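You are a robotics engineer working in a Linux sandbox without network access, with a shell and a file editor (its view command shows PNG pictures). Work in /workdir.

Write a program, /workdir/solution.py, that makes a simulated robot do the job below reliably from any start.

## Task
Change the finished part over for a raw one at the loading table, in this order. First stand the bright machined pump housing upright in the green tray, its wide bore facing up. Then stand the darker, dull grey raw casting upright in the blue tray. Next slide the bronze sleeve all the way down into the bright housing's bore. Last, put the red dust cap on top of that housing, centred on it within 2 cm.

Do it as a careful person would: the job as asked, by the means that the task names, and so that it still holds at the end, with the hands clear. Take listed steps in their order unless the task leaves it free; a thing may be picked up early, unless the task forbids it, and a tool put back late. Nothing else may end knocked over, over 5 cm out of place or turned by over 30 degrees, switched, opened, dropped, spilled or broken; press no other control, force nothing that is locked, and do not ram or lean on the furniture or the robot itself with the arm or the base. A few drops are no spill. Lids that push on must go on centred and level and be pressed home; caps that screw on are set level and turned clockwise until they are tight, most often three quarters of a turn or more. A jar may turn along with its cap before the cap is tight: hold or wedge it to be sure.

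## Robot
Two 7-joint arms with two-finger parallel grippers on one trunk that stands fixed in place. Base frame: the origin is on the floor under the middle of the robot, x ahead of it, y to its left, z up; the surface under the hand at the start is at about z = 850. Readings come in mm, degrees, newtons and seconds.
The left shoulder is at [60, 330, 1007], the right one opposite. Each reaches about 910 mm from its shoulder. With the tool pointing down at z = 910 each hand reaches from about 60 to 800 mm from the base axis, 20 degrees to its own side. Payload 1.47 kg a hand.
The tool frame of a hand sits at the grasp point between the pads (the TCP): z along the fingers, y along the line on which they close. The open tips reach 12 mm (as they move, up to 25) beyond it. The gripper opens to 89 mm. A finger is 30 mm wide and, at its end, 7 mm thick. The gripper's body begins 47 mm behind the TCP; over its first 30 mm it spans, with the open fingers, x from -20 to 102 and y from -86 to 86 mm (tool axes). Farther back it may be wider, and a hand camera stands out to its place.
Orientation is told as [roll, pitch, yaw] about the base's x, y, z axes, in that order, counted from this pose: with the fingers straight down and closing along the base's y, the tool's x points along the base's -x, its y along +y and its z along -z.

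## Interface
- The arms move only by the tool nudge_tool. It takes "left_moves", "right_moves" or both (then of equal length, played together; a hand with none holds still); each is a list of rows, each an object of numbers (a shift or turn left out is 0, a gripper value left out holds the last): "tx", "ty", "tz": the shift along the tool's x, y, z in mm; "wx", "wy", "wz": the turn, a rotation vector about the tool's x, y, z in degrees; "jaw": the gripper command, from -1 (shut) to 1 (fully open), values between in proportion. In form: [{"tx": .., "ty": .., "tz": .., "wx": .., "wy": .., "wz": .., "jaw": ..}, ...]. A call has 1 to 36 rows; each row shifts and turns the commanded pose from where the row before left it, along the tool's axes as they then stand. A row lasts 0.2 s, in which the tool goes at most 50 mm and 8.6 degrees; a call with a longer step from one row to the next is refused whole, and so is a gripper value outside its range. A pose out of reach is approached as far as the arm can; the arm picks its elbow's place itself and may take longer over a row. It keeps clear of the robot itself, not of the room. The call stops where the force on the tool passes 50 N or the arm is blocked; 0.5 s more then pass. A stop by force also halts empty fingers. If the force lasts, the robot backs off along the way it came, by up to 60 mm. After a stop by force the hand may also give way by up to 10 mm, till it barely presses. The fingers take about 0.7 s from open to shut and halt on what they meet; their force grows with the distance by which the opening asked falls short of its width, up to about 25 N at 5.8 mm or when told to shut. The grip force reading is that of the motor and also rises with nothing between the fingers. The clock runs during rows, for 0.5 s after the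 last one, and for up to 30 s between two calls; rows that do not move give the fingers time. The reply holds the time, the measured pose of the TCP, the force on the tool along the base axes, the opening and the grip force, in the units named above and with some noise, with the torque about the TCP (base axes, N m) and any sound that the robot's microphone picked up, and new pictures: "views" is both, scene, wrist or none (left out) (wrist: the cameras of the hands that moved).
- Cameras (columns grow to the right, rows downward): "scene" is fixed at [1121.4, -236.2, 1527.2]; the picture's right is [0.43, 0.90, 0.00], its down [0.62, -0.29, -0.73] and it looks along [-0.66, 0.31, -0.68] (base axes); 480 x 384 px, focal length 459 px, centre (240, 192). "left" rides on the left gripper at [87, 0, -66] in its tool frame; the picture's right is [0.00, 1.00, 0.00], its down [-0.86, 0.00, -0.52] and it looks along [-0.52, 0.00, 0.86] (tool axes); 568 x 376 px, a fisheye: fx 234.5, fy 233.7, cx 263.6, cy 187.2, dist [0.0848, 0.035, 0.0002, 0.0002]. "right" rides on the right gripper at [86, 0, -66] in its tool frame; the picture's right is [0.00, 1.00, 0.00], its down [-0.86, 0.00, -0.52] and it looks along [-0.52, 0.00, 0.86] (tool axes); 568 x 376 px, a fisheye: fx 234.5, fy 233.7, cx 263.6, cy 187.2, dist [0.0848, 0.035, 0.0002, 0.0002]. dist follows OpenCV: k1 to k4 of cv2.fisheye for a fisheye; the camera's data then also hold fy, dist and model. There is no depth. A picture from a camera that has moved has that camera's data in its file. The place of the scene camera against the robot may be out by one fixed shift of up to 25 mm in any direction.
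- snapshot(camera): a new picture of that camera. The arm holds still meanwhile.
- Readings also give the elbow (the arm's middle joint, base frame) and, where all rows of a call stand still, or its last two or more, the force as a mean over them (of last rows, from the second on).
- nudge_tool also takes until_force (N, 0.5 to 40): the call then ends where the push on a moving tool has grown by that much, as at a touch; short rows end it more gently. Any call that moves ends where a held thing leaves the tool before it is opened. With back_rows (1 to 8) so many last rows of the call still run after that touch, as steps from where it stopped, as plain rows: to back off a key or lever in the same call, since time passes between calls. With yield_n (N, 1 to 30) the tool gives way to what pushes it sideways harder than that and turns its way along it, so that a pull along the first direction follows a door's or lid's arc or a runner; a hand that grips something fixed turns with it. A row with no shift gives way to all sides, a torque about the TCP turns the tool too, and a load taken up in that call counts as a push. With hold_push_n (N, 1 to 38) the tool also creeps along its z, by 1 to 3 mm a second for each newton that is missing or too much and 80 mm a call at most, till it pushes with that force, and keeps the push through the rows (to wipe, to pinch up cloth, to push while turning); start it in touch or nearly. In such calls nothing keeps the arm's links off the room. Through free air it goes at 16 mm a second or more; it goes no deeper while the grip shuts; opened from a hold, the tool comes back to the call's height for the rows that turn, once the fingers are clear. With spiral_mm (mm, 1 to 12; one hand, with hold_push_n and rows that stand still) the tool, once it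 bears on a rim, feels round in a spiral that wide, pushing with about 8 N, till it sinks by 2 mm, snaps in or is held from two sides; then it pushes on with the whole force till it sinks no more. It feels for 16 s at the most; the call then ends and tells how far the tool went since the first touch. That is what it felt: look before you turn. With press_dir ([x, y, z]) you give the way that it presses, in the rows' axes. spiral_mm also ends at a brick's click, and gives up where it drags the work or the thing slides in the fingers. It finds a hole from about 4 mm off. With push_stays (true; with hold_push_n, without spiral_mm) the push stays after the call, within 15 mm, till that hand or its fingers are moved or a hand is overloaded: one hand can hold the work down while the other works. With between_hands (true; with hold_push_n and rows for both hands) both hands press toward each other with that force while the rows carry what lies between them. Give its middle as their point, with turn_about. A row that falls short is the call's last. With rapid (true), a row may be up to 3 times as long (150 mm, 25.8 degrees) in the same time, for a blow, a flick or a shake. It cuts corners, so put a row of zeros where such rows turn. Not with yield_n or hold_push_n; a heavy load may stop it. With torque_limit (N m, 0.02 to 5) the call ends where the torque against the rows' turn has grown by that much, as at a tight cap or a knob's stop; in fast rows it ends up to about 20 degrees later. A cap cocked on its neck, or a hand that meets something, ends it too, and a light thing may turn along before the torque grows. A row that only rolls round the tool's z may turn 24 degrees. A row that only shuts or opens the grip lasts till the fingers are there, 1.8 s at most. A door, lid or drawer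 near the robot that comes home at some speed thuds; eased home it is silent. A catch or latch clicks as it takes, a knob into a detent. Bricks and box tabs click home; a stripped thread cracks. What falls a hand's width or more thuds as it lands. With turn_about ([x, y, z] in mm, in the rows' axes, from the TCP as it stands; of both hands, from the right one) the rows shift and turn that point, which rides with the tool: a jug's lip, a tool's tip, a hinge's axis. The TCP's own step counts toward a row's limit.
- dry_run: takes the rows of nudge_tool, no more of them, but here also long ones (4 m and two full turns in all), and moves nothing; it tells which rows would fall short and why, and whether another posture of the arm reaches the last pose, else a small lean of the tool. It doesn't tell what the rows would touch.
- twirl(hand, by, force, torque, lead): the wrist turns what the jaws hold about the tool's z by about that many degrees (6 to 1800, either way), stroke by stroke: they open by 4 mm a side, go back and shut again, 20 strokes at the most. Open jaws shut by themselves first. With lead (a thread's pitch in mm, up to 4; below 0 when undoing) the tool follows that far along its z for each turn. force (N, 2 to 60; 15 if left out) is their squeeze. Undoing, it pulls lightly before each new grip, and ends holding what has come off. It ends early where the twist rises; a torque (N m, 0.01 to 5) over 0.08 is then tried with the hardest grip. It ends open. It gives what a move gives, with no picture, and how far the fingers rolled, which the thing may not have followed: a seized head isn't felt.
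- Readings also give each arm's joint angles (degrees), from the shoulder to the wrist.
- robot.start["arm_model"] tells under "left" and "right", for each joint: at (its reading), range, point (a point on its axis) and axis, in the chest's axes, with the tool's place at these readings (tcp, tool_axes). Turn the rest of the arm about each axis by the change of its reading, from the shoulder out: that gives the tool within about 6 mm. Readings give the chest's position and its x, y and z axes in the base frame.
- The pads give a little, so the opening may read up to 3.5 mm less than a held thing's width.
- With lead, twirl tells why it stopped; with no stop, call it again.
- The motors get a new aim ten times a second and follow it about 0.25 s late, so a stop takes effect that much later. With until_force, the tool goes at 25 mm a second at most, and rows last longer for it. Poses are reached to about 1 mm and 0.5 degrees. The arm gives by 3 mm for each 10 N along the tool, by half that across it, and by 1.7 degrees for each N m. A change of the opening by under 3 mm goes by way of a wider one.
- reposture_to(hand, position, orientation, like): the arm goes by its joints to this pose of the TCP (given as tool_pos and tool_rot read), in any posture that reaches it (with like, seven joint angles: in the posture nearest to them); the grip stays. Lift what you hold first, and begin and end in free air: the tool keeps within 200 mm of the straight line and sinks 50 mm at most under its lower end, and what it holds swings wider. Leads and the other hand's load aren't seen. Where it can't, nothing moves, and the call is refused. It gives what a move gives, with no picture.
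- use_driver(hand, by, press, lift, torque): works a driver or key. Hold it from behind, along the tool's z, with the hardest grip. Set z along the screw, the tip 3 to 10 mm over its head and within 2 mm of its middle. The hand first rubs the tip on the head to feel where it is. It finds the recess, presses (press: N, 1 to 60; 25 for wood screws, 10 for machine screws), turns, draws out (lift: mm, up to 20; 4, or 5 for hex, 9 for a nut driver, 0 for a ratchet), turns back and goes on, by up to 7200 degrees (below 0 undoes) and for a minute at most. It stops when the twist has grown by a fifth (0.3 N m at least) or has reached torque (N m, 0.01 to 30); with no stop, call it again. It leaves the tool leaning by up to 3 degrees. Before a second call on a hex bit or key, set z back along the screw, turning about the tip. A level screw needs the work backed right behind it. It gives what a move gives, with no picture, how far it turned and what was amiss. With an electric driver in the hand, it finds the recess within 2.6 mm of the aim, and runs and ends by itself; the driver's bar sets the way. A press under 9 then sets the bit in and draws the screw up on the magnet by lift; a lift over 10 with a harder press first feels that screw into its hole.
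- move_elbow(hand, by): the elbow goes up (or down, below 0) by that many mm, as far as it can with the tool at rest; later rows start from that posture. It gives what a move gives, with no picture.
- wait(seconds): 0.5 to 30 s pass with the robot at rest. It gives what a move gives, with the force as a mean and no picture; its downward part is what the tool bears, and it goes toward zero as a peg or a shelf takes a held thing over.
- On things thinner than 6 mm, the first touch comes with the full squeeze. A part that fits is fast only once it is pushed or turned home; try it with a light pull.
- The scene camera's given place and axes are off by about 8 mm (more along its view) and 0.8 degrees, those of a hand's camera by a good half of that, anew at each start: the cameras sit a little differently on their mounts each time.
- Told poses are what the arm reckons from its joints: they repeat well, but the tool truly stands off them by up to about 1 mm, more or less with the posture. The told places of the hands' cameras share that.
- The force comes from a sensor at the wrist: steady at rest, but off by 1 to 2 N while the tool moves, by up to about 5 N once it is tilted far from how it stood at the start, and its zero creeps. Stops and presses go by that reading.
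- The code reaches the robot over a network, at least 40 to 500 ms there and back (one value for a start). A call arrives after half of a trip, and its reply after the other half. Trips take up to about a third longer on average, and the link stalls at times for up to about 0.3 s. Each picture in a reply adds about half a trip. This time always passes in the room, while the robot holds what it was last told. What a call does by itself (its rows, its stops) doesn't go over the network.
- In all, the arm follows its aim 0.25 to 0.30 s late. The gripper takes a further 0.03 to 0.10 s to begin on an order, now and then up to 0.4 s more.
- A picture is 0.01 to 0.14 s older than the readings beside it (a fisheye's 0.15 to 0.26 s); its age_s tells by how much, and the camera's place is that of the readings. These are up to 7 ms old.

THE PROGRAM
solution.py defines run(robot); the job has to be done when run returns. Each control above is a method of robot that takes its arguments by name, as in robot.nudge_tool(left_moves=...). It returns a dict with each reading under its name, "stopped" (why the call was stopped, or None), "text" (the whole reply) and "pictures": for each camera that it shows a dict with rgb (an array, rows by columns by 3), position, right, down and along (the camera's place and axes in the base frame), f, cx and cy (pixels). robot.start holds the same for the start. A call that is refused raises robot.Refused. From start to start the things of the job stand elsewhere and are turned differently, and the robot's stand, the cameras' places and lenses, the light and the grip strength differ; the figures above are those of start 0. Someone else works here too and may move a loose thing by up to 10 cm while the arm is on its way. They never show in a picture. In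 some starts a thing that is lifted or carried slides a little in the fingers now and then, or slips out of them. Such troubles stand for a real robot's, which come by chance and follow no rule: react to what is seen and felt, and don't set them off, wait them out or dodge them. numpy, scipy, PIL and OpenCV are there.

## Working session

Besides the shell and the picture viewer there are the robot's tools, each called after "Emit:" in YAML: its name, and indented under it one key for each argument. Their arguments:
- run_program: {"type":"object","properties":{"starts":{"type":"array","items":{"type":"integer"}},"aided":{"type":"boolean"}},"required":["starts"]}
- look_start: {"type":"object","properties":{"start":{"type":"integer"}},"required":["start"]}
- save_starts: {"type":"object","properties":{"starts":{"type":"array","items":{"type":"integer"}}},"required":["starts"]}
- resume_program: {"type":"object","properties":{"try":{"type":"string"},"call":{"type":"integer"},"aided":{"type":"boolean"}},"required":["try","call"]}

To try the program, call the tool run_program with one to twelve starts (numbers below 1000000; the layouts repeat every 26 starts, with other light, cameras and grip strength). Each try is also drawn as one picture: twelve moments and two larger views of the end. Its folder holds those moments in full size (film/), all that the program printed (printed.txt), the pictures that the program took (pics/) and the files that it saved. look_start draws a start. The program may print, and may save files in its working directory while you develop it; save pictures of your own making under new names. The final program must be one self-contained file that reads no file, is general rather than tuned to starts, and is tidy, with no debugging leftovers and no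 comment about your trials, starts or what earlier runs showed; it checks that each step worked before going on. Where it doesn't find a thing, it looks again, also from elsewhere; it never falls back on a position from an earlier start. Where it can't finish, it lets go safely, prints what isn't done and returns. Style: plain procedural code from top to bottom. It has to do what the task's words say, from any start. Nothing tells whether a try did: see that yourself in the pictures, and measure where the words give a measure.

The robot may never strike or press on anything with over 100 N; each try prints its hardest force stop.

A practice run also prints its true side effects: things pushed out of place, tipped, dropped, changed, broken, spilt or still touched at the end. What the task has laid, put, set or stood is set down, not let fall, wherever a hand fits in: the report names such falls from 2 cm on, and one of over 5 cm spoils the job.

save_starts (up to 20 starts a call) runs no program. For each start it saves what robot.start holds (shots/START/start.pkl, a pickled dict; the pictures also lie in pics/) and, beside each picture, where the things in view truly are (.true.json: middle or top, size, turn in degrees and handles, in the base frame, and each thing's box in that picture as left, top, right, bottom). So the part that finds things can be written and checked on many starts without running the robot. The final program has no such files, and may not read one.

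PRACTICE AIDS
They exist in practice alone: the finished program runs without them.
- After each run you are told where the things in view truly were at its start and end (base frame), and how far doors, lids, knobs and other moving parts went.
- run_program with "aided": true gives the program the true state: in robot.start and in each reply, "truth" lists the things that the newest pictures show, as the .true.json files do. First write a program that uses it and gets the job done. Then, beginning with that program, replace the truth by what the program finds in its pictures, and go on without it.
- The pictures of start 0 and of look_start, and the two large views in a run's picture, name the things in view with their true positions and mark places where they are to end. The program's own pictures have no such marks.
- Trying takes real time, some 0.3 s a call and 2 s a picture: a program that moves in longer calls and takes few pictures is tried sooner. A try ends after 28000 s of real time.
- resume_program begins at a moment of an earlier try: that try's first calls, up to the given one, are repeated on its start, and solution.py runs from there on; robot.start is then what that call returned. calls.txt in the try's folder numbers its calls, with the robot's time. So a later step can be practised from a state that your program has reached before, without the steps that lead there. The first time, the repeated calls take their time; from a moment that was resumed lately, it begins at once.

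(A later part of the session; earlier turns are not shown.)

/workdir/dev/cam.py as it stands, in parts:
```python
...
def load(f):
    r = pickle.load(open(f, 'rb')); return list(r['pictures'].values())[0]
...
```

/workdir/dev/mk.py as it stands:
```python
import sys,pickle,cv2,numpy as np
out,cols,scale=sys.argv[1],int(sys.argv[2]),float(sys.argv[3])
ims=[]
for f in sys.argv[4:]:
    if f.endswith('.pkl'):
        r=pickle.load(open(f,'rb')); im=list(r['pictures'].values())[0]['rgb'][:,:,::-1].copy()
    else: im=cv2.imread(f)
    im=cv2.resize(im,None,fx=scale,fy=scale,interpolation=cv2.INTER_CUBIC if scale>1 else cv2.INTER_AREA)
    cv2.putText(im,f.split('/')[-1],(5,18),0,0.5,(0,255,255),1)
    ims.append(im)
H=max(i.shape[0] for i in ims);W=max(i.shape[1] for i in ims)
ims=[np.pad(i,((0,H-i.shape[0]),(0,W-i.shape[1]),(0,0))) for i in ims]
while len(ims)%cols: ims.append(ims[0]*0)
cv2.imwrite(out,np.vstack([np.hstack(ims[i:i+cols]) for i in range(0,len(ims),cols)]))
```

View /workdir/dev/a.png

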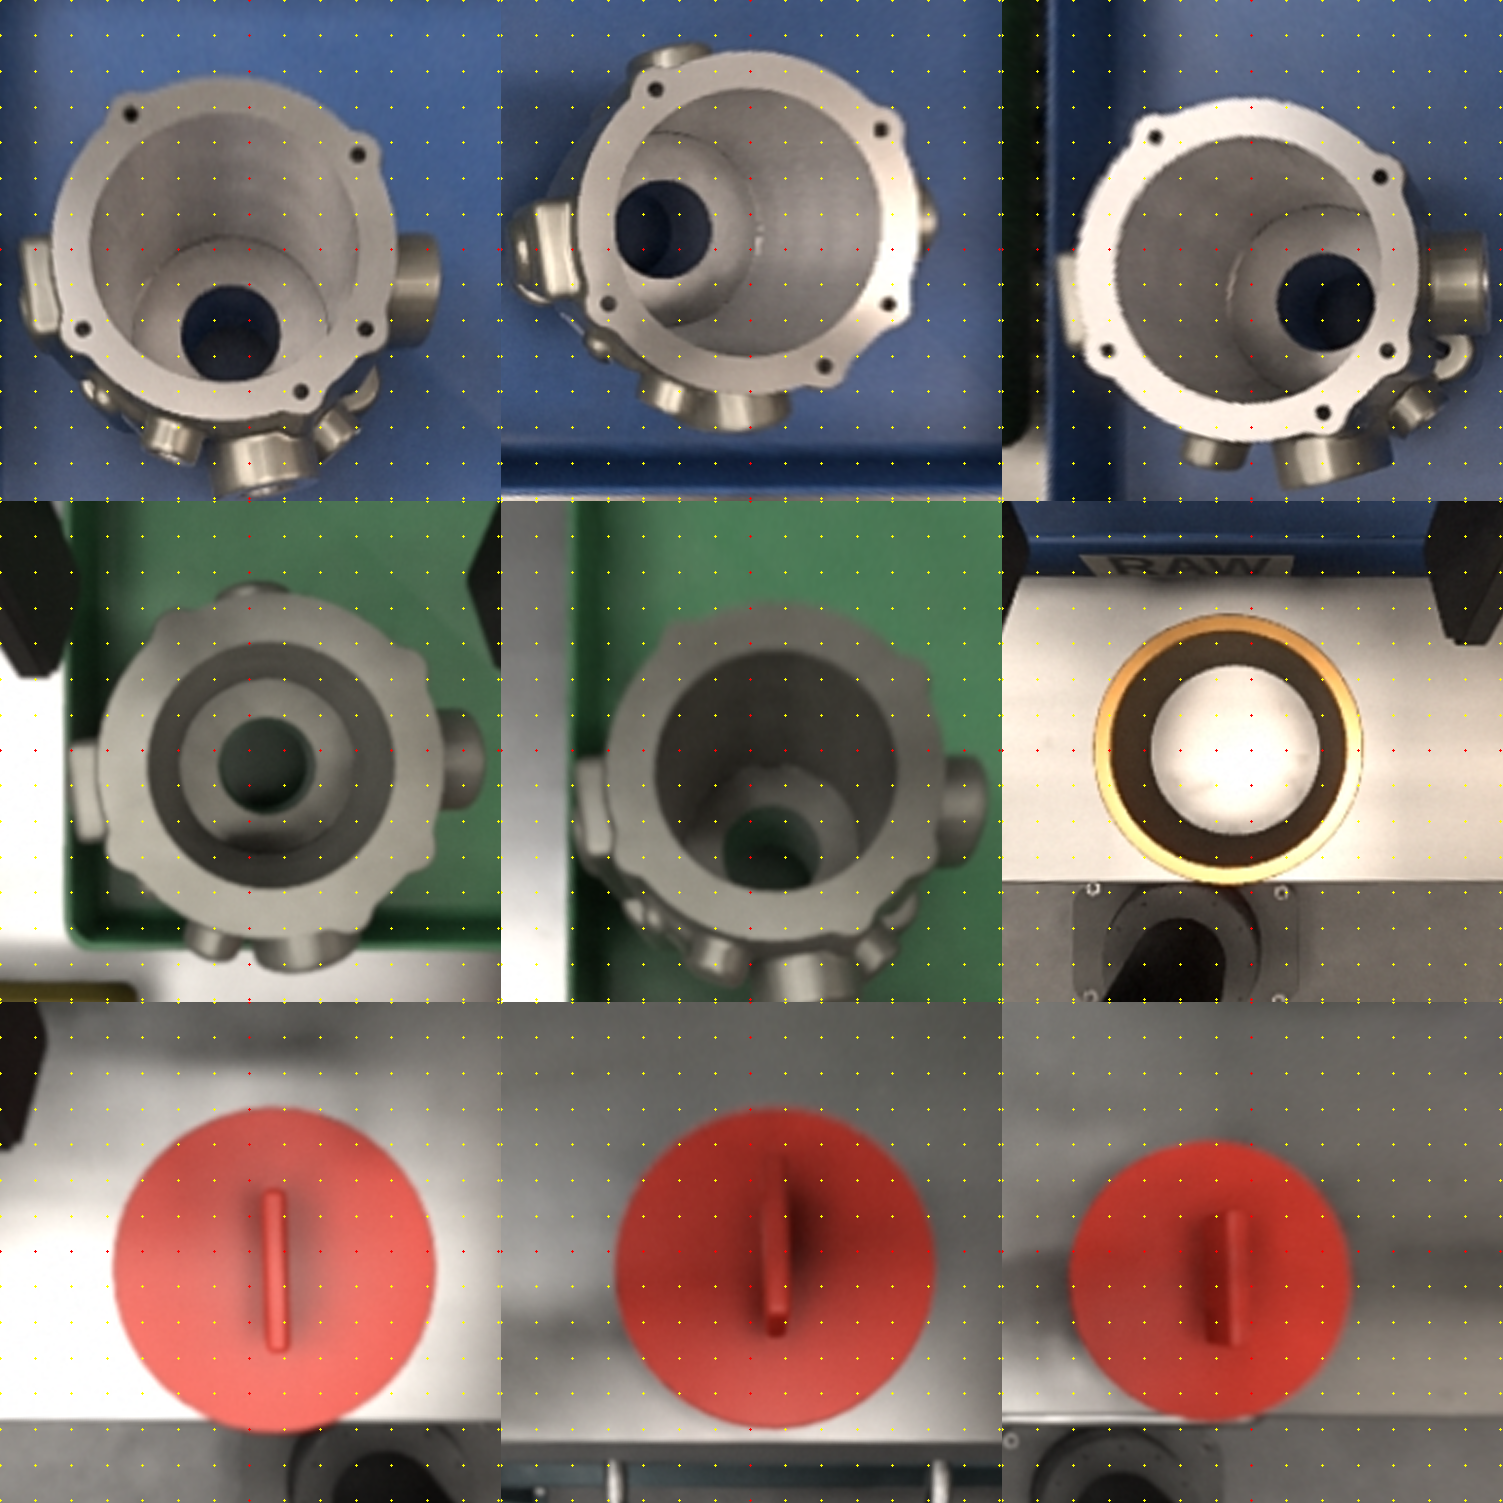

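```bash
cd /workdir; cat > dev/kin.py <<'E'
import numpy as np, pickle
from scipy.spatial.transform import Rotation as Rot
R0 = np.diag([-1.0, 1.0, -1.0])
def turn(axis, a):
    x, y, z = axis; K = np.array([[0, -z, y], [z, 0, -x], [-y, x, 0]])
    return np.eye(3) + np.sin(a) * K + (1 - np.cos(a)) * K @ K
def fk(m, q, chest=np.array([0, 0, 1007.0])):
    R = np.eye(3); t = chest.copy(); pts = []; axs = []
    for i in range(7):
        p = np.array(m['point'][i]); a = np.array(m['axis'][i]); a = a / np.linalg.norm(a)
        pts.append(R @ p + t); axs.append(R @ a)
        Ri = turn(a, np.radians(q[i] - m['at'][i]))
        t = t + R @ (p - Ri @ p); R = R @ Ri
    return R @ np.array(m['tcp']) + t, R @ np.array(m['tool_axes']).T, np.array(pts), np.array(axs)
if __name__ == '__main__':
    for s in (0, 16):
        st = pickle.load(open(f'../shots/{s}/start.pkl', 'rb'))
        for h in ('left', 'right'):
            m = st['arm_model'][h]
            p, R, pts, axs = fk(m, [0, 0, 0, 90, 0, 90, 0])
            print(h, np.round(p, 1), '\n', np.round(R, 3), '\n', np.round(np.hstack([pts, axs]), 2))
    m = pickle.load(open(f'../shots/0/start.pkl', 'rb'))['arm_model']
    print(fk(m['right'], [-29.1, 91.8, 125.2, 121.0, -100.8, 119.8, -98.4])[0], [493.9, -69.9, 1005.3])
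    print(fk(m['left'], [3.1, 52.5, 1.7, 24.1, 1.3, 132.7, -175.2])[0], [583.4, 287.8, 1046.7])
    for s in range(26):
        st = pickle.load(open(f'../shots/{s}/start.pkl', 'rb'))
        p = st['pictures']['right']; R = Rot.from_euler('xyz', st['right_tool_rot'], degrees=True).as_matrix() @ R0
        print(s, p['f'], p['fy'], p['cx'], p['cy'], p['dist'], np.round(R.T @ (p['position'] - st['right_tool_pos']), 1), np.round(R.T @ p['along'], 3), st['left_joint angles'], st['right_joint angles'])
E
cd dev; python3 kin.py
```

```text
left [ 530.9  330.1 1130.7] 
 [[ 1.  0.  0.]
 [ 0. -1.  0.]
 [ 0. -0. -1.]] 
 [[ 6.00000e+01  3.30000e+02  1.00700e+03  0.00000e+00  0.00000e+00
  -1.00000e+00]
 [ 6.00000e+01  3.30000e+02  1.00700e+03  0.00000e+00  1.00000e+00
   0.00000e+00]
 [ 6.00700e+01  3.29980e+02  1.30001e+03 -0.00000e+00  0.00000e+00
  -1.00000e+00]
 [ 1.12530e+02  3.29980e+02  1.29999e+03  0.00000e+00  1.00000e+00
   0.00000e+00]
 [ 4.54990e+02  3.30030e+02  1.37746e+03 -1.00000e+00  0.00000e+00
   0.00000e+00]
 [ 4.54990e+02  3.30030e+02  1.37746e+03  0.00000e+00  1.00000e+00
   0.00000e+00]
 [ 5.30950e+02  3.30020e+02  1.28048e+03 -0.00000e+00 -0.00000e+00
   1.00000e+00]]
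right [ 531.1 -330.  1130.7] 
 [[ 1.  0.  0.]
 [ 0. -1.  0.]
 [ 0. -0. -1.]] 
 [[ 6.00000e+01 -3.30000e+02  1.00700e+03  0.00000e+00  0.00000e+00
   1.00000e+00]
 [ 6.00000e+01 -3.30000e+02  1.00700e+03 -0.00000e+00  1.00000e+00
   0.00000e+00]
 [ 6.00000e+01 -3.30030e+02  1.29995e+03 -0.00000e+00  0.00000e+00
   1.00000e+00]
 [ 1.12550e+02 -3.29980e+02  1.29995e+03 -0.00000e+00  1.00000e+00
   0.00000e+00]
 [ 4.55010e+02 -3.29930e+02  1.37752e+03  1.00000e+00  0.00000e+00
  -0.00000e+00]
 [ 4.55010e+02 -3.29930e+02  1.37752e+03 -0.00000e+00  1.00000e+00
   0.00000e+00]
 [ 5.31030e+02 -3.29990e+02  1.28045e+03  0.00000e+00  0.00000e+00
  -1.00000e+00]]
left [ 531.   330.  1130.7] 
 [[ 1.  0. -0.]
 [ 0. -1.  0.]
 [-0. -0. -1.]] 
 [[ 6.00000e+01  3.30000e+02  1.00700e+03  0.00000e+00  0.00000e+00
  -1.00000e+00]
 [ 6.00000e+01  3.30000e+02  1.00700e+03  0.00000e+00  1.00000e+00
   0.00000e+00]
 [ 6.00200e+01  3.29950e+02  1.30003e+03  0.00000e+00 -0.00000e+00
  -1.00000e+00]
 [ 1.12480e+02  3.29990e+02  1.29999e+03  0.00000e+00  1.00000e+00
   0.00000e+00]
 [ 4.55030e+02  3.29970e+02  1.37750e+03 -1.00000e+00  0.00000e+00
   0.00000e+00]
 [ 4.55030e+02  3.29970e+02  1.37750e+03 -0.00000e+00  1.00000e+00
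  -0.00000e+00]
 [ 5.31000e+02  3.30020e+02  1.28050e+03  0.00000e+00 -0.00000e+00
   1.00000e+00]]
right [ 531.1 -330.  1130.7] 
 [[ 1.  0.  0.]
 [ 0. -1. -0.]
 [ 0.  0. -1.]] 
 [[ 6.00000e+01 -3.30000e+02  1.00700e+03  0.00000e+00  0.00000e+00
   1.00000e+00]
 [ 6.00000e+01 -3.30000e+02  1.00700e+03  0.00000e+00  1.00000e+00
   0.00000e+00]
 [ 5.99600e+01 -3.30010e+02  1.29997e+03  0.00000e+00  0.00000e+00
   1.00000e+00]
 [ 1.12530e+02 -3.29970e+02  1.30002e+03  0.00000e+00  1.00000e+00
   0.00000e+00]
 [ 4.55050e+02 -3.30000e+02  1.37747e+03  1.00000e+00 -0.00000e+00
   0.00000e+00]
 [ 4.55050e+02 -3.30000e+02  1.37747e+03  0.00000e+00  1.00000e+00
  -0.00000e+00]
 [ 5.31040e+02 -3.29990e+02  1.28055e+03  0.00000e+00 -0.00000e+00
  -1.00000e+00]]
[ 493.95363482  -69.96658353 1005.45393299] [493.9, -69.9, 1005.3]
[ 583.4525634   287.71808352 1046.26933671] [583.4, 287.8, 1046.7]
0 234.5 233.7 263.6 187.2 [0.0848 0.035  0.0002 0.0002] [ 85.6   0.4 -66.1] [-0.517 -0.     0.856] [62.3, -27.3, -23.0, 110.4, -10.4, 94.9, -139.3] [40.3, -10.5, -3.5, 89.3, -0.6, 101.1, -143.2]
1 234.5 233.7 263.6 187.2 [0.0848 0.035  0.0002 0.0002] [ 86.5  -0.6 -65.7] [-0.518  0.     0.856] [44.0, -14.7, -6.9, 101.2, -1.9, 93.4, -142.8] [69.4, -30.5, -27.4, 110.8, -13.6, 96.6, -136.3]
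2 234.5 233.7 263.6 187.2 [0.0848 0.035  0.0002 0.0002] [ 87.1   0.3 -65.7] [-0.517  0.001  0.856] [41.2, -14.2, 6.6, 102.9, 1.6, 91.4, -132.4] [70.2, -52.3, -34.8, 120.6, -27.7, 104.3, -140.3]
3 234.5 233.7 263.6 187.2 [0.0848 0.035  0.0002 0.0002] [ 86.   -0.8 -65.7] [-0.517  0.001  0.856] [49.9, -14.2, -11.9, 96.9, -2.9, 96.9, -142.0] [70.4, -26.7, -27.6, 101.8, -12.3, 101.9, -137.3]
4 234.5 233.7 263.6 187.2 [0.0848 0.035  0.0002 0.0002] [ 87.2  -0.6 -65.8] [-0.518  0.001  0.855] [56.3, -15.9, -17.5, 95.5, -4.8, 99.6, -141.4] [65.9, -24.3, -24.9, 99.1, -10.3, 103.0, -139.3]
5 234.5 233.7 263.6 187.2 [0.0848 0.035  0.0002 0.0002] [ 85.8   1.1 -65.5] [-0.518  0.001  0.855] [81.9, -46.7, -29.1, 109.1, -22.3, 112.0, -127.7] [47.6, -13.1, -9.8, 95.4, -2.2, 97.4, -142.2]
6 234.5 233.7 263.6 187.2 [0.0848 0.035  0.0002 0.0002] [ 86.7   0.4 -65.9] [-0.518  0.001  0.855] [32.0, -8.7, 4.0, 85.8, 0.5, 102.9, -143.9] [61.7, -29.9, -23.0, 113.9, -11.2, 93.9, -139.2]
7 234.5 233.7 263.6 187.2 [0.0848 0.035  0.0002 0.0002] [ 86.7   0.8 -65.6] [-0.518  0.001  0.855] [75.6, -31.9, -31.9, 115.0, -16.3, 92.8, -133.1] [64.7, -35.0, -25.0, 116.6, -14.1, 95.6, -137.6]
8 234.5 233.7 263.6 187.2 [0.0848 0.035  0.0002 0.0002] [ 86.7   0.9 -65.6] [-0.517  0.003  0.856] [33.9, -13.5, 2.9, 107.1, 0.7, 86.5, -143.3] [96.3, -39.0, -53.3, 102.4, -31.0, 101.6, -136.9]
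9 234.5 233.7 263.6 187.2 [0.0848 0.035  0.0002 0.0002] [ 86.6  -1.  -65.9] [-0.516  0.001  0.857] [62.2, -21.1, -22.4, 100.3, -8.0, 99.3, -140.1] [70.3, -26.5, -27.6, 102.0, -12.2, 101.7, -137.2]
10 234.5 233.7 263.6 187.2 [0.0848 0.035  0.0002 0.0002] [ 87.1   0.  -65.8] [-0.518 -0.001  0.856] [71.6, -40.3, -29.4, 121.3, -18.5, 94.9, -133.3] [65.5, -22.6, -24.6, 97.8, -9.4, 102.7, -139.6]
11 234.5 233.7 263.6 187.2 [0.0848 0.035  0.0002 0.0002] [ 86.    0.7 -65.8] [-0.517  0.     0.856] [70.6, -32.6, -38.8, 116.7, -19.7, 89.8, -143.6] [35.1, -6.7, 4.0, 89.3, 0.5, 97.3, -140.9]
12 234.5 233.7 263.6 187.2 [0.0848 0.035  0.0002 0.0002] [ 87.5   0.1 -65.8] [-0.516 -0.001  0.856] [66.9, -36.7, -26.4, 118.2, -15.5, 95.3, -136.3] [50.1, -15.9, -12.0, 103.4, -3.3, 92.2, -141.6]
13 234.5 233.7 263.6 187.2 [0.0848 0.035  0.0002 0.0002] [ 86.4   0.8 -65.9] [-0.517 -0.001  0.856] [39.9, -8.5, 0.9, 107.6, -0.1, 80.8, -139.4] [84.6, -38.3, -46.8, 104.1, -27.6, 102.7, -141.7]
14 234.5 233.7 263.6 187.2 [0.0848 0.035  0.0002 0.0002] [ 87.2   0.5 -65.9] [-0.516 -0.001  0.856] [55.0, -25.8, -18.1, 113.3, -7.7, 91.4, -141.6] [56.5, -18.9, -17.6, 108.0, -5.6, 90.1, -140.3]
15 234.5 233.7 263.6 187.2 [0.0848 0.035  0.0002 0.0002] [ 85.3   0.2 -65.8] [-0.517 -0.001  0.856] [52.1, -19.5, -14.5, 107.4, -4.8, 91.4, -141.8] [70.0, -37.9, -25.7, 105.9, -16.3, 108.4, -136.2]
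16 234.5 233.7 263.6 187.2 [0.0848 0.035  0.0002 0.0002] [ 85.5  -0.1 -65.8] [-0.518  0.001  0.856] [49.0, -23.3, -13.6, 106.1, -5.5, 96.7, -144.1] [-33.7, -12.3, -6.6, 97.3, -1.4, 94.7, 139.7]
17 234.5 233.7 263.6 187.2 [0.0848 0.035  0.0002 0.0002] [ 86.6  -0.6 -65.7] [-0.518  0.001  0.856] [75.4, -49.1, -27.0, 115.6, -21.3, 108.9, -130.3] [33.5, -8.7, 4.0, 90.7, 0.6, 97.9, -142.4]
18 234.5 233.7 263.6 187.2 [0.0848 0.035  0.0002 0.0002] [ 86.5   0.5 -65.8] [-0.517  0.002  0.856] [39.8, -8.5, 1.0, 107.6, 0.1, 80.9, -139.2] [70.0, -39.8, -25.0, 104.9, -16.9, 111.4, -136.0]
19 234.5 233.7 263.6 187.2 [0.0848 0.035  0.0002 0.0002] [ 85.8  -0.3 -65.6] [-0.517 -0.001  0.856] [42.4, -10.6, -5.5, 89.0, -1.0, 101.6, -143.2] [62.0, -33.6, -24.1, 121.4, -13.1, 89.9, -138.3]
20 234.5 233.7 263.6 187.2 [0.0848 0.035  0.0002 0.0002] [ 87.1   0.3 -65.9] [-0.518 -0.001  0.855] [44.2, -14.8, -7.4, 98.8, -2.1, 95.9, -143.1] [-35.8, -11.7, -10.1, 94.9, -2.0, 96.6, 134.0]
21 234.5 233.7 263.6 187.2 [0.0848 0.035  0.0002 0.0002] [ 85.2  -0.2 -65.4] [-0.517  0.     0.856] [42.9, -12.8, -5.6, 96.2, -1.3, 96.6, -142.9] [68.0, -38.6, -27.0, 119.4, -16.5, 95.8, -135.5]
22 234.5 233.7 263.6 187.2 [0.0848 0.035  0.0002 0.0002] [ 86.9  -1.3 -65.8] [-0.516  0.001  0.856] [60.9, -37.2, -22.8, 117.2, -13.6, 97.5, -139.4] [50.3, -15.2, -12.1, 101.3, -3.2, 93.6, -141.6]
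23 234.5 233.7 263.6 187.2 [0.0848 0.035  0.0002 0.0002] [ 85.9  -0.6 -65.5] [-0.518 -0.     0.855] [33.8, -9.6, 3.1, 91.2, 0.5, 98.4, -143.0] [-44.2, -13.6, -4.9, 103.4, -1.3, 90.2, 131.1]
24 234.5 233.7 263.6 187.2 [0.0848 0.035  0.0002 0.0002] [ 86.3  -0.9 -65.9] [-0.517  0.001  0.856] [61.0, -33.2, -22.1, 108.0, -12.2, 102.7, -140.4] [47.3, -13.9, -9.5, 98.1, -2.3, 95.7, -142.2]
25 234.5 233.7 263.6 187.2 [0.0848 0.035  0.0002 0.0002] [ 86.2  -0.5 -65.9] [-0.518 -0.001  0.855] [44.5, -15.1, -7.7, 99.3, -2.1, 95.6, -143.1] [68.8, -36.5, -25.7, 107.7, -15.5, 105.5, -136.6]
```

```bash
cd /workdir; cat > dev/lib.py <<'E'
import numpy as np, cv2, pickle
from scipy.spatial.transform import Rotation as Rot
R0 = np.diag([-1.0, 1.0, -1.0]); FLIP = np.diag([1.0, -1.0, -1.0])
SH = {'left': np.array([60., 330.]), 'right': np.array([60., -330.])}
S = {'cmd': {}}
def wrap(a): return (a + 180) % 360 - 180
def tool_R(rpy): return Rot.from_euler('xyz', rpy, degrees=True).as_matrix() @ R0
def orient(psi, lean=0.0, roll=0.0):
    return Rot.from_euler('ZYX', [psi, -lean, roll], degrees=True).as_matrix() @ FLIP
def angles(R):
    a = Rot.from_matrix(R @ FLIP).as_euler('ZYX', degrees=True); return np.array([a[0], -a[1], a[2]])
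def pose(hand):
    r = S['r']
    return np.array(r[hand + '_tool_pos'], float), tool_R(r[hand + '_tool_rot'])
def az(hand, p): return np.degrees(np.arctan2(p[1] - SH[hand][1], p[0] - SH[hand][0]))
def brief(hand, tag=''):
    r = S['r']; p, R = pose(hand); c, Q = S['cmd'].get(hand, (p, R))
    print(tag, 't', r['clock'], hand, p, np.round(angles(R), 1), 'err', np.round(p - c, 1), np.round(np.degrees(Rot.from_matrix(R @ Q.T).as_rotvec()), 1), 'F', r[hand + '_contact_force'], 'M', r[hand + '_moment'], 'op', r[hand + '_opening'], r[hand + '_finger_force'], 'J', np.round(r[hand+'_joint angles']).astype(int), r['stopped'] or '')
def nudge(robot, hand, rows, **kw):
    S['r'] = robot.nudge_tool(**{hand + '_moves': rows}, **kw)
    if S['r']['stopped']: S['cmd'][hand] = pose(hand)
    return S['r']
def move(robot, hand, q, ang=None, jaw=None, step=40.0, turn=8.0, tag='', still=1, **kw):
    p, R = S['cmd'].get(hand) or pose(hand)
    q = np.array(q, float); a0 = angles(R); a1 = a0.copy() if ang is None else np.array(list(ang) + [0] * (3 - len(ang)), float)
    a0[0] = az(hand, p) + wrap(a0[0] - az(hand, p)); a1[0] = az(hand, q) + wrap(a1[0] - az(hand, q))
    n = int(max(1, np.ceil(np.linalg.norm(q - p) / step), np.ceil(np.linalg.norm(a1 - a0) / turn)))
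    rows = []; Rp = R
    for i in range(n):
        Rn = orient(*(a0 + (a1 - a0) * (i + 1) / n))
        t = Rp.T @ (q - p) / n; w = np.degrees(Rot.from_matrix(Rp.T @ Rn).as_rotvec()); Rp = Rn
        rows.append(dict(zip(('tx', 'ty', 'tz', 'wx', 'wy', 'wz'), map(float, [*t, *w]))))
    if jaw is not None: rows[0]['jaw'] = jaw
    rows += [{'tx': 0.0}] * still
    S['cmd'][hand] = (q, Rp)
    while rows:
        nudge(robot, hand, rows[:36], **kw); rows = rows[36:]
        if S['r']['stopped']: break
    brief(hand, tag)
    if np.linalg.norm(pose(hand)[0] - q) > 8:
        S['cmd'][hand] = pose(hand); print('   SHORT', S['r']['text'][:300])
    return S['r']
def grip(robot, hand, jaw, tag='grip'):
    nudge(robot, hand, [{'jaw': jaw}, {'tx': 0}, {'tx': 0}]); brief(hand, tag)
def snap(robot, cam, name):
    r = robot.snapshot(camera=cam)
    r['readings'] = {k: v for k, v in S['r'].items() if k not in ('pictures', 'truth')}
    pickle.dump(r, open(name + '.pkl', 'wb'))
    return r
def show(r, *names):
    for t in r['truth']:
        if any(n in t['name'] for n in names): print('      ', {k: v for k, v in t.items() if k != 'box'})
def thing(r, name):
    for t in r['truth']:
        if t['name'] == name: return t
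E
cat dev/lib.py > solution.py; cat >> solution.py <<'E'
def run(robot):
    S['r'] = robot.start
    H = np.array(thing(robot.start, 'machined pump housing')['centre']) + [3, 1, 44]
    def look(hand, c, d, name, psi, lean):
        R = orient(psi, lean)
        cam = R @ np.array([86.0, 0, -66]); al = R @ np.array([-0.52, 0, 0.86])
        move(robot, hand, c - al * d - cam, [psi, lean], tag=name, still=3)
        return snap(robot, hand, name)
    a = az('right', H)
    for k, d in enumerate((160, 120, 80, 40, 0, -40, -80, -120, -160)):
        look('right', H - [0, 0, 10], 160, 'v%d' % k, a + d, 0)
    for k, d in enumerate((-160, -120, -80, -40, 0, 40, 80, 120, 160)):
        look('right', H - [0, 0, 20], 200, 'w%d' % k, a + d, -22)
    look('right', H, 140, 'top', a, 31)
    phi = -15.0
    u = np.array([np.cos(np.radians(phi)), np.sin(np.radians(phi)), 0])
    G = H + 42.7 * u
    move(robot, 'right', G + [0, 0, 60], [phi + 90, 0], jaw=0.0, tag='over')
    snap(robot, 'right', 'g0')
    move(robot, 'right', G + [0, 0, -8], step=10, until_force=10, tag='down')
    snap(robot, 'right', 'g1')
    grip(robot, 'right', -1.0)
    show(snap(robot, 'right', 'g2'), 'housing')
    for k in range(4):
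        move(robot, 'right', G + [0, 0, -8 + 6 * (k + 1)], step=3, tag='up', still=3)
        show(snap(robot, 'right', 'g3_%d' % k), 'housing')
    move(robot, 'right', G + [0, 0, 50], step=10, tag='up', still=3)
    show(snap(robot, 'right', 'g4'), 'housing')
    S['r'] = robot.wait(seconds=5); brief('right')
    show(snap(robot, 'scene', 'g5'), 'housing')
    move(robot, 'right', G + [0, -50, 50], step=20, tag='side', still=3)
    show(snap(robot, 'right', 'g6'), 'housing')
    move(robot, 'right', G + [0, -50, -20], step=4, until_force=6, tag='down', still=0)
    print(S['r']['text'])
    S['r'] = robot.wait(seconds=0.5); brief('right')
    show(snap(robot, 'right', 'g7'), 'housing')
    grip(robot, 'right', 0.0)
    move(robot, 'right', G + [0, -50, 80], step=20, tag='up')
    show(snap(robot, 'right', 'g8'), 'housing')
E
```

```text
(no output)
```

Emit:
run_program:
  starts: [21]
  aided: true

```text
start 21: the program ran to its end; ended at 88 s after 64 calls; force stops 0; side effects: none; picture: runs/004_start21/film.png
truly, at the start (base frame, mm): machined pump housing middle [460.0, -236.0, 898.0], turned -90.0 degrees; green parts tray top [546.0, 60.0, 854.0], turned -90.0 degrees; raw casting middle [473.0, 129.0, 898.0], turned -90.0 degrees; blue parts tray top [503.0, -275.0, 854.0], turned -90.0 degrees; bronze sleeve middle [321.0, -191.0, 877.0], turned -90.0 degrees; dust cap middle [326.0, 162.0, 866.0], turned 47.0 degrees; parts tray middle [503.0, -275.0, 867.0], turned -90.0 degrees; parts tray middle [546.0, 60.0, 867.0], turned -90.0 degrees; sponge middle [380.0, 350.0, 866.0]
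truly, at the end (base frame, mm): machined pump housing middle [458.0, -284.0, 898.0], turned -90.0 degrees; green parts tray top [546.0, 60.0, 854.0], turned -90.0 degrees; raw casting middle [473.0, 129.0, 898.0], turned -90.0 degrees; blue parts tray top [503.0, -275.0, 854.0], turned -90.0 degrees; bronze sleeve middle [321.0, -191.0, 877.0], turned -90.0 degrees; No 1 housing's bore top [460.0, -283.0, 888.0], turned -96.0 degrees; dust cap middle [326.0, 162.0, 866.0], turned 47.0 degrees; parts tray middle [503.0, -275.0, 867.0], turned -90.0 degrees; hex key middle [566.0, -550.0, 852.0], turned -78.0 degrees; parts tray middle [546.0, 60.0, 867.0], turned -90.0 degrees; right table drawer middle [432.0, -510.0, 726.0], slid to 0.0 (shut 0.0, open 320.0); sponge middle [380.0, 350.0, 866.0]; pin gauge middle [581.0, -676.0, 893.0], turned -90.0 degrees; plug gauge middle [736.0, -600.0, 912.0], turned -90.0 degrees; pin gauge middle [581.0, -708.0, 893.0], turned -90.0 degrees
truly, parts that move: right table drawer slides from 0 (shut) to 320 (open) mm: 0 at the start, 0 to 0 on the way, 0 at the end; left table drawer slides from 0 (shut) to 320 (open) mm: 0 at the start, 0 to 0 on the way, 0 at the end
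  -5 -64 125  -5  58 -67] stopped in row 17 (right hand): the force on the tool changed by as much as was asked; the commanded pose now lies on the row's line, as far along as the tool got
   SHORT clock: 83.0
left_tool_pos: [378.6, 98.2, 1173.5]
left_tool_rot: [0.1, 0.0, -0.1]
left_contact_force: [-0.3, -0.3, 0.3]
left_moment: [0.05, -0.05, 0.0]
left_opening: 88.7
left_finger_force: 0.0
left_joint angles: [42.9, -12.8, -5.6, 96.2, -1.3, 96.6, -142.9]
left_elbow: [53.0, 343.0, 1304.0]
right_to
clock: 83.0
left_tool_pos: [378.6, 98.2, 1173.5]
left_tool_rot: [0.1, 0.0, -0.1]
left_contact_force: [-0.3, -0.3, 0.3]
left_moment: [0.05, -0.05, 0.0]
left_opening: 88.7
left_finger_force: 0.0
left_joint angles: [42.9, -12.8, -5.6, 96.2, -1.3, 96.6, -142.9]
left_elbow: [53.0, 343.0, 1304.0]
right_tool_pos: [505.2, -296.2, 935.0]
right_tool_rot: [-0.6, 0.0, -105.1]
right_contact_force: [-0.4, -0.2, -8.3]
right_moment: [0.02, -0.3, 0.0]
right_opening: 26.4
right_finger_force: 21.5
right_joint angles: [69.2, -4.6, -63.9, 124.6, -4.7, 58.1, -67.0]
right_elbow: [103.7, -346.9, 1301.0]
right joints allow a turn about the tool's z of: [240.0, -150.0]
chest position: [0.2, -0.4, 1007.0]
chest axes: [[1.0, 0.0, -0.0001], [0.0, 1.0, 0.0001], [0.0001, -0.0001, 1.0]]
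stopped in row 17 (right hand): the force on the tool changed by as much as was asked; the commanded pose now lies on the row's line, as far along as the tool got
 t 84.2 right [ 505.2 -295.5  935.3] [75.   0.   0.3] err [0.  0.7 0.3] [-0.1 -0.3  0.1] F [0.0, -0.7, -8.5] M [-0.04, -0.36, 0.04] op 26.4 20.8 J [ 69  -5 -64 125  -5  58 -67] 
       {'name': 'machined pump housing', 'centre': [457.0, -284.0, 898.0], 'size': [127.0, 127.0, 88.0], 'yaw': -90.0, 'tilt': 0, 'foot_top_z': [854.0, 943.0]}
       {'name': "No 1 housing's bore", 'top': [460.0, -283.0, 888.0], 'size': [74.0, 74.0], 'yaw': -96.0}
grip t 85.9 right [ 504.4 -296.   935.1] [75.   0.1  0.1] err [-0.8  0.2  0.1] [-0.  -0.5  0.1] F [0.0, 0.2, -0.6] M [-0.03, -0.01, 0.0] op 44.1 0.0 J [ 69  -6 -63 125  -6  58 -66] 
up t 87.8 right [ 502.3 -295.2 1022.3] [75.   0.1  0.1] err [-1.9  0.9  0.3] [-0.  -0.5  0.1] F [0.0, -0.2, -0.2] M [0.03, -0.01, 0.0] op 44.1 0.0 J [ 66 -13 -57 115 -11  73 -61] 
       {'name': 'machined pump housing', 'centre': [458.0, -284.0, 898.0], 'size': [127.0, 127.0, 88.0], 'yaw': -90.0, 'tilt': 0, 'foot_top_z': [854.0, 942.0]}
       {'name': "No 1 housing's bore", 'top': [460.0, -283.0, 888.0], 'size': [74.0, 74.0], 'yaw': -96.0}
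```

```bash
cd /workdir/runs/004_start21; grep -v "^left\|^right\|^chest\|bore" printed.txt | cut -c1-230; python3 ../../dev/mk.py ../../dev/a.png 3 1 w0.pkl w2.pkl w3.pkl w4.pkl w5.pkl w6.pkl w7.pkl w8.pkl top.pkl g0.pkl g2.pkl g4.pkl
```

```text
v0 t 2.2 right [ 465.6 -235.4 1004. ] [ 1.732e+02  2.000e-01 -1.000e-01] err [-0.2 -0.1  0.4] [ 0.1  0.2 -0.1] F [0.0, -0.1, 0.3] M [0.01, -0.01, 0.0] op 88.7 0.1 J [  70  -19  -50  122  -15   71 -148] 
v1 t 4.8 right [ 464.8 -237.  1003.7] [ 1.333e+02  1.000e-01 -1.000e-01] err [-0.1  0.   0.1] [ 0.1 -0.   0. ] F [-0.1, -0.1, 0.1] M [0.01, -0.02, -0.01] op 88.7 0.1 J [  63  -17  -45  123  -13   70 -110] 
v2 t 7.3 right [ 463.3 -237.8 1003.4] [93.3  0.1 -0. ] err [ 0.1 -0.  -0.2] [0.1 0.  0. ] F [0.3, -0.1, 0.1] M [0.02, 0.05, 0.0] op 88.7 0.0 J [ 56 -16 -39 123 -10  69 -72] 
v3 t 10.1 right [ 461.5 -237.3 1003.4] [53.2 -0.   0. ] err [ 0.2 -0.1 -0.2] [ 0.   0.  -0.1] F [0.3, -0.5, -0.2] M [0.07, 0.04, 0.0] op 88.7 0.0 J [ 49 -15 -33 124  -8  69 -33] 
v4 t 12.6 right [ 460.  -235.4 1003.5] [13. -0.  0.] err [-0.3  0.2 -0.1] [ 0.   0.  -0.3] F [-0.1, 0.3, 0.0] M [-0.05, -0.02, 0.0] op 88.7 0.1 J [ 46 -14 -29 124  -8  69   7] 
v5 t 15.2 right [ 459.8 -233.6 1004. ] [-26.9  -0.    0.1] err [-0.7  0.1  0.4] [ 0.1 -0.  -0.2] F [-0.1, -0.2, -0.3] M [0.03, -0.02, 0.0] op 88.7 0.1 J [ 40 -14 -24 124  -6  69  45] 
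v6 t 17.7 right [ 462.2 -232.2 1003.6] [-66.8  -0.1   0.1] err [0.3 0.2 0. ] [ 0.1 -0.1 -0.1] F [0.0, -0.2, -0.5] M [0.02, 0.0, 0.0] op 88.7 0.0 J [ 34 -13 -19 124  -4  68  84] 
v7 t 20.3 right [ 463.3 -232.1 1003.6] [-1.068e+02 -1.000e-01  1.000e-01] err [-0.5  0.2  0. ] [ 0.1 -0.1 -0.1] F [0.2, -0.2, -0.1] M [0.03, 0.03, 0.0] op 88.7 0.0 J [ 33 -12 -18 123  -4  68 124] 
v8 t 23.0 right [ 465.3 -233.5 1004. ] [-1.467e+02 -1.000e-01  1.000e-01] err [-0.  -0.   0.4] [-0.  -0.1  0. ] F [-0.2, -0.4, 0.1] M [0.07, -0.03, 0.0] op 88.7 0.0 J [ 28 -12 -13 123  -3  68 163] 
w0 t 25.2 right [ 415.9 -265.6 1013.4] [-146.7  -21.8    0. ] err [ 0.1  0.3 -0.1] [-0.1  0.2  0. ] F [-0.5, 0.2, -0.3] M [-0.01, -0.09, -0.02] op 88.7 0.1 J [ 26 -40 -18 149  -4  49 158] 
w1 t 27.7 right [ 446.4 -289.  1013.8] [-1.068e+02 -2.200e+01 -1.000e-01] err [-0.4  0.   0.3] [ 0.   0.1 -0. ] F [-0.6, 0.1, -0.2] M [0.0, -0.09, -0.03] op 88.7 0.1 J [ 44 -30 -42 134   1  61 111] 
w2 t 30.3 right [ 485.4 -286.6 1013.5] [-66.7 -22.    0.1] err [ 0.1  0.2 -0. ] [ 0.  -0.1 -0. ] F [-0.6, -0.4, -0.1] M [0.07, -0.09, -0.05] op 88.7 0.2 J [ 68  -8 -70 113  13  79  63] 
w3 t 33.0 right [ 513.1 -260.2 1013.1] [-26.8 -22.1   0.1] err [-0.3  0.2 -0.4] [ 0.1  0.  -0.1] F [-0.4, -0.2, 0.3] M [0.02, -0.07, -0.01] op 88.7 0.1 J [ 53  22 -62  92  26  99  16] 
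w4 t 35.6 right [ 517.9 -222.1 1013.4] [ 13.2 -22.1   0.1] err [ 0.  -0.  -0.1] [ 0.1  0.1 -0.1] F [0.2, -0.2, 0.4] M [0.02, 0.01, 0.0] op 88.7 0.1 J [ 53  26 -53  84  16 102 -13] 
w5 t 38.1 right [ 496.9 -189.8 1013.4] [ 53.4 -22.    0.3] err [ 0.2  0.  -0.1] [0.2 0.2 0. ] F [0.4, 0.0, 0.3] M [0.01, 0.04, -0.01] op 88.7 0.1 J [ 64  17 -48  93   0  93 -38] 
w6 t 40.7 right [ 459.8 -178.1 1013.8] [ 93.5 -21.9   0.1] err [0.  0.6 0.3] [0.1 0.1 0.2] F [0.2, 0.1, -0.2] M [-0.03, 0.02, -0.01] op 88.7 0.1 J [ 73  -3 -40 112 -21  82 -56] 
w7 t 43.2 right [ 424.6 -193.8 1013.4] [ 1.335e+02 -2.190e+01  1.000e-01] err [ 0.3  0.1 -0.1] [0.  0.1 0.2] F [0.0, 0.1, -0.2] M [-0.03, -0.01, 0.0] op 88.7 0.0 J [ 76 -27 -37 132 -40  75 -79] 
w8 t 45.8 right [ 407.  -228.3 1013.8] [ 1.735e+02 -2.190e+01  1.000e-01] err [0.  0.1 0.3] [-0.1  0.1  0.2] F [0.2, 0.3, -0.5] M [-0.04, -0.01, -0.02] op 88.7 0.1 J [  76  -53  -40  145  -52   72 -114] 
top t 51.7 right [ 425.  -243.1  981. ] [13.4 30.9  0.3] err [ 0.3  0.9 -0.8] [0.2 0.2 0.3] F [-0.4, -0.1, -0.7] M [0.03, -0.11, 0.0] op 88.7 0.0 J [ 32 -42 -20 160 -26  31  18] 
over t 54.7 right [ 504.8 -245.2 1002. ] [74.9  0.1  0.1] err [0.6 0.9 0. ] [ 0.1  0.1 -0.1] F [-0.1, -0.4, -0.1] M [0.07, -0.02, 0.0] op 44.8 0.1 J [ 69  -8 -56 116  -7  69 -59] 
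down t 58.5 right [ 504.4 -246.2  933.6] [74.8  0.1  0.1] err [ 0.2 -0.1 -0.4] [ 0.1  0.1 -0.2] F [-0.1, -0.2, -0.1] M [0.03, -0.02, 0.0] op 44.8 0.1 J [ 68  -2 -57 124  -2  57 -63] 
grip t 60.5 right [ 504.9 -246.4  934.4] [74.8  0.1  0.1] err [ 0.7 -0.3  0.4] [ 0.1  0.1 -0.2] F [1.4, -1.7, 1.4] M [0.01, -0.05, 0.04] op 26.4 21.8 J [ 68  -2 -57 124  -2  57 -63] 
       {'name': 'machined pump housing', 'centre': [457.0, -235.0, 898.0], 'size': [127.0, 127.0, 88.0], 'yaw': -90.0, 'tilt': 0, 'foot_top_z': [854.0, 942.0]}
up t 62.4 right [ 504.7 -245.6  936.6] [74.8  0.1 -0.6] err [ 0.5  0.5 -3.4] [-0.1 -0.6 -0.2] F [0.2, -0.4, -10.2] M [-0.05, -0.44, 0.0] op 26.4 20.7 J [ 68  -3 -56 124  -3  57 -61] 
       {'name': 'machined pump housing', 'centre': [457.0, -234.0, 899.0], 'size': [127.0, 127.0, 88.0], 'yaw': -90.0, 'tilt': 2, 'foot_top_z': [853.0, 944.0]}
up t 64.4 right [ 505.4 -245.2  945.7] [74.9  0.3 -0.1] err [ 1.2  0.9 -0.3] [ 0.3 -0.2 -0.1] F [-0.1, 0.0, -9.6] M [-0.09, -0.49, -0.01] op 26.4 20.8 J [ 68  -4 -56 123  -3  59 -62] 
       {'name': 'machined pump housing', 'centre': [458.0, -234.0, 908.0], 'size': [127.0, 127.0, 88.0], 'yaw': -90.0, 'tilt': 1, 'foot_top_z': [863.0, 954.0]}
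up t 66.3 right [ 504.8 -245.2  951.5] [74.9  0.2 -0.1] err [ 0.6  0.9 -0.5] [ 0.2 -0.1 -0.1] F [0.0, -0.3, -9.8] M [-0.08, -0.46, 0.0] op 26.4 21.0 J [ 68  -4 -56 122  -4  60 -61] 
       {'name': 'machined pump housing', 'centre': [457.0, -234.0, 914.0], 'size': [127.0, 127.0, 88.0], 'yaw': -90.0, 'tilt': 1, 'foot_top_z': [868.0, 959.0]}
up t 68.3 right [ 505.4 -245.9  957.5] [74.9  0.3 -0.1] err [ 1.2  0.2 -0.5] [ 0.3 -0.2 -0.1] F [-0.1, 0.0, -10.0] M [-0.11, -0.48, 0.0] op 26.4 21.2 J [ 68  -5 -56 122  -4  61 -61] 
       {'name': 'machined pump housing', 'centre': [457.0, -235.0, 920.0], 'size': [127.0, 127.0, 88.0], 'yaw': -90.0, 'tilt': 1, 'foot_top_z': [875.0, 965.0]}
up t 70.6 right [ 505.5 -245.8  991.8] [74.9 -0.   0.2] err [ 1.3  0.3 -0.2] [ 0.1  0.2 -0.1] F [0.1, -0.5, -9.9] M [-0.05, -0.44, 0.0] op 26.4 21.2 J [ 67  -7 -54 117  -6  67 -60] 
       {'name': 'machined pump housing', 'centre': [458.0, -235.0, 954.0], 'size': [127.0, 127.0, 88.0], 'yaw': -90.0, 'tilt': 1, 'foot_top_z': [910.0, 999.0]}
 t 76.5 right [ 505.4 -245.8  991.8] [74.9 -0.   0.2] err [ 1.2  0.3 -0.2] [ 0.1  0.2 -0.1] F [0.0, -0.3, -9.9] M [-0.08, -0.46, 0.0] op 26.4 20.4 J [ 67  -7 -54 117  -6  67 -60] 
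       {'name': 'machined pump housing', 'centre': [458.0, -235.0, 954.0], 'size': [127.0, 127.0, 88.0], 'yaw': -90.0, 'tilt': 1, 'foot_top_z': [910.0, 999.0]}
side t 78.7 right [ 505.5 -295.8  991.9] [74.9 -0.   0. ] err [ 1.3  0.3 -0.1] [ 0.   0.  -0.1] F [0.0, 0.0, -9.8] M [-0.11, -0.45, 0.0] op 26.4 21.0 J [ 69 -11 -61 118 -11  68 -62] 
       {'name': 'machined pump housing', 'centre': [458.0, -285.0, 955.0], 'size': [127.0, 127.0, 88.0], 'yaw': -90.0, 'tilt': 1, 'foot_top_z': [910.0, 1000.0]}
down t 83.0 right [ 505.2 -296.2  935. ] [74.9  0.   0.6] err [0. 0. 0.] [0. 0. 0.] F [-0.4, -0.2, -8.3] M [0.02, -0.3, 0.0] op 26.4 21.5 J [ 69  -5 -64 125  -5  58 -67] stopped in row 17 (right hand): the force on the tool change
   SHORT clock: 83.0
clock: 83.0
stopped in row 17 (right hand): the force on the tool changed by as much as was asked; the commanded pose now lies on the row's line, as far along as the tool got
 t 84.2 right [ 505.2 -295.5  935.3] [75.   0.   0.3] err [0.  0.7 0.3] [-0.1 -0.3  0.1] F [0.0, -0.7, -8.5] M [-0.04, -0.36, 0.04] op 26.4 20.8 J [ 69  -5 -64 125  -5  58 -67] 
       {'name': 'machined pump housing', 'centre': [457.0, -284.0, 898.0], 'size': [127.0, 127.0, 88.0], 'yaw': -90.0, 'tilt': 0, 'foot_top_z': [854.0, 943.0]}
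grip t 85.9 right [ 504.4 -296.   935.1] [75.   0.1  0.1] err [-0.8  0.2  0.1] [-0.  -0.5  0.1] F [0.0, 0.2, -0.6] M [-0.03, -0.01, 0.0] op 44.1 0.0 J [ 69  -6 -63 125  -6  58 -66] 
up t 87.8 right [ 502.3 -295.2 1022.3] [75.   0.1  0.1] err [-1.9  0.9  0.3] [-0.  -0.5  0.1] F [0.0, -0.2, -0.2] M [0.03, -0.01, 0.0] op 44.1 0.0 J [ 66 -13 -57 115 -11  73 -61] 
       {'name': 'machined pump housing', 'centre': [458.0, -284.0, 898.0], 'size': [127.0, 127.0, 88.0], 'yaw': -90.0, 'tilt': 0, 'foot_top_z': [854.0, 942.0]}
```

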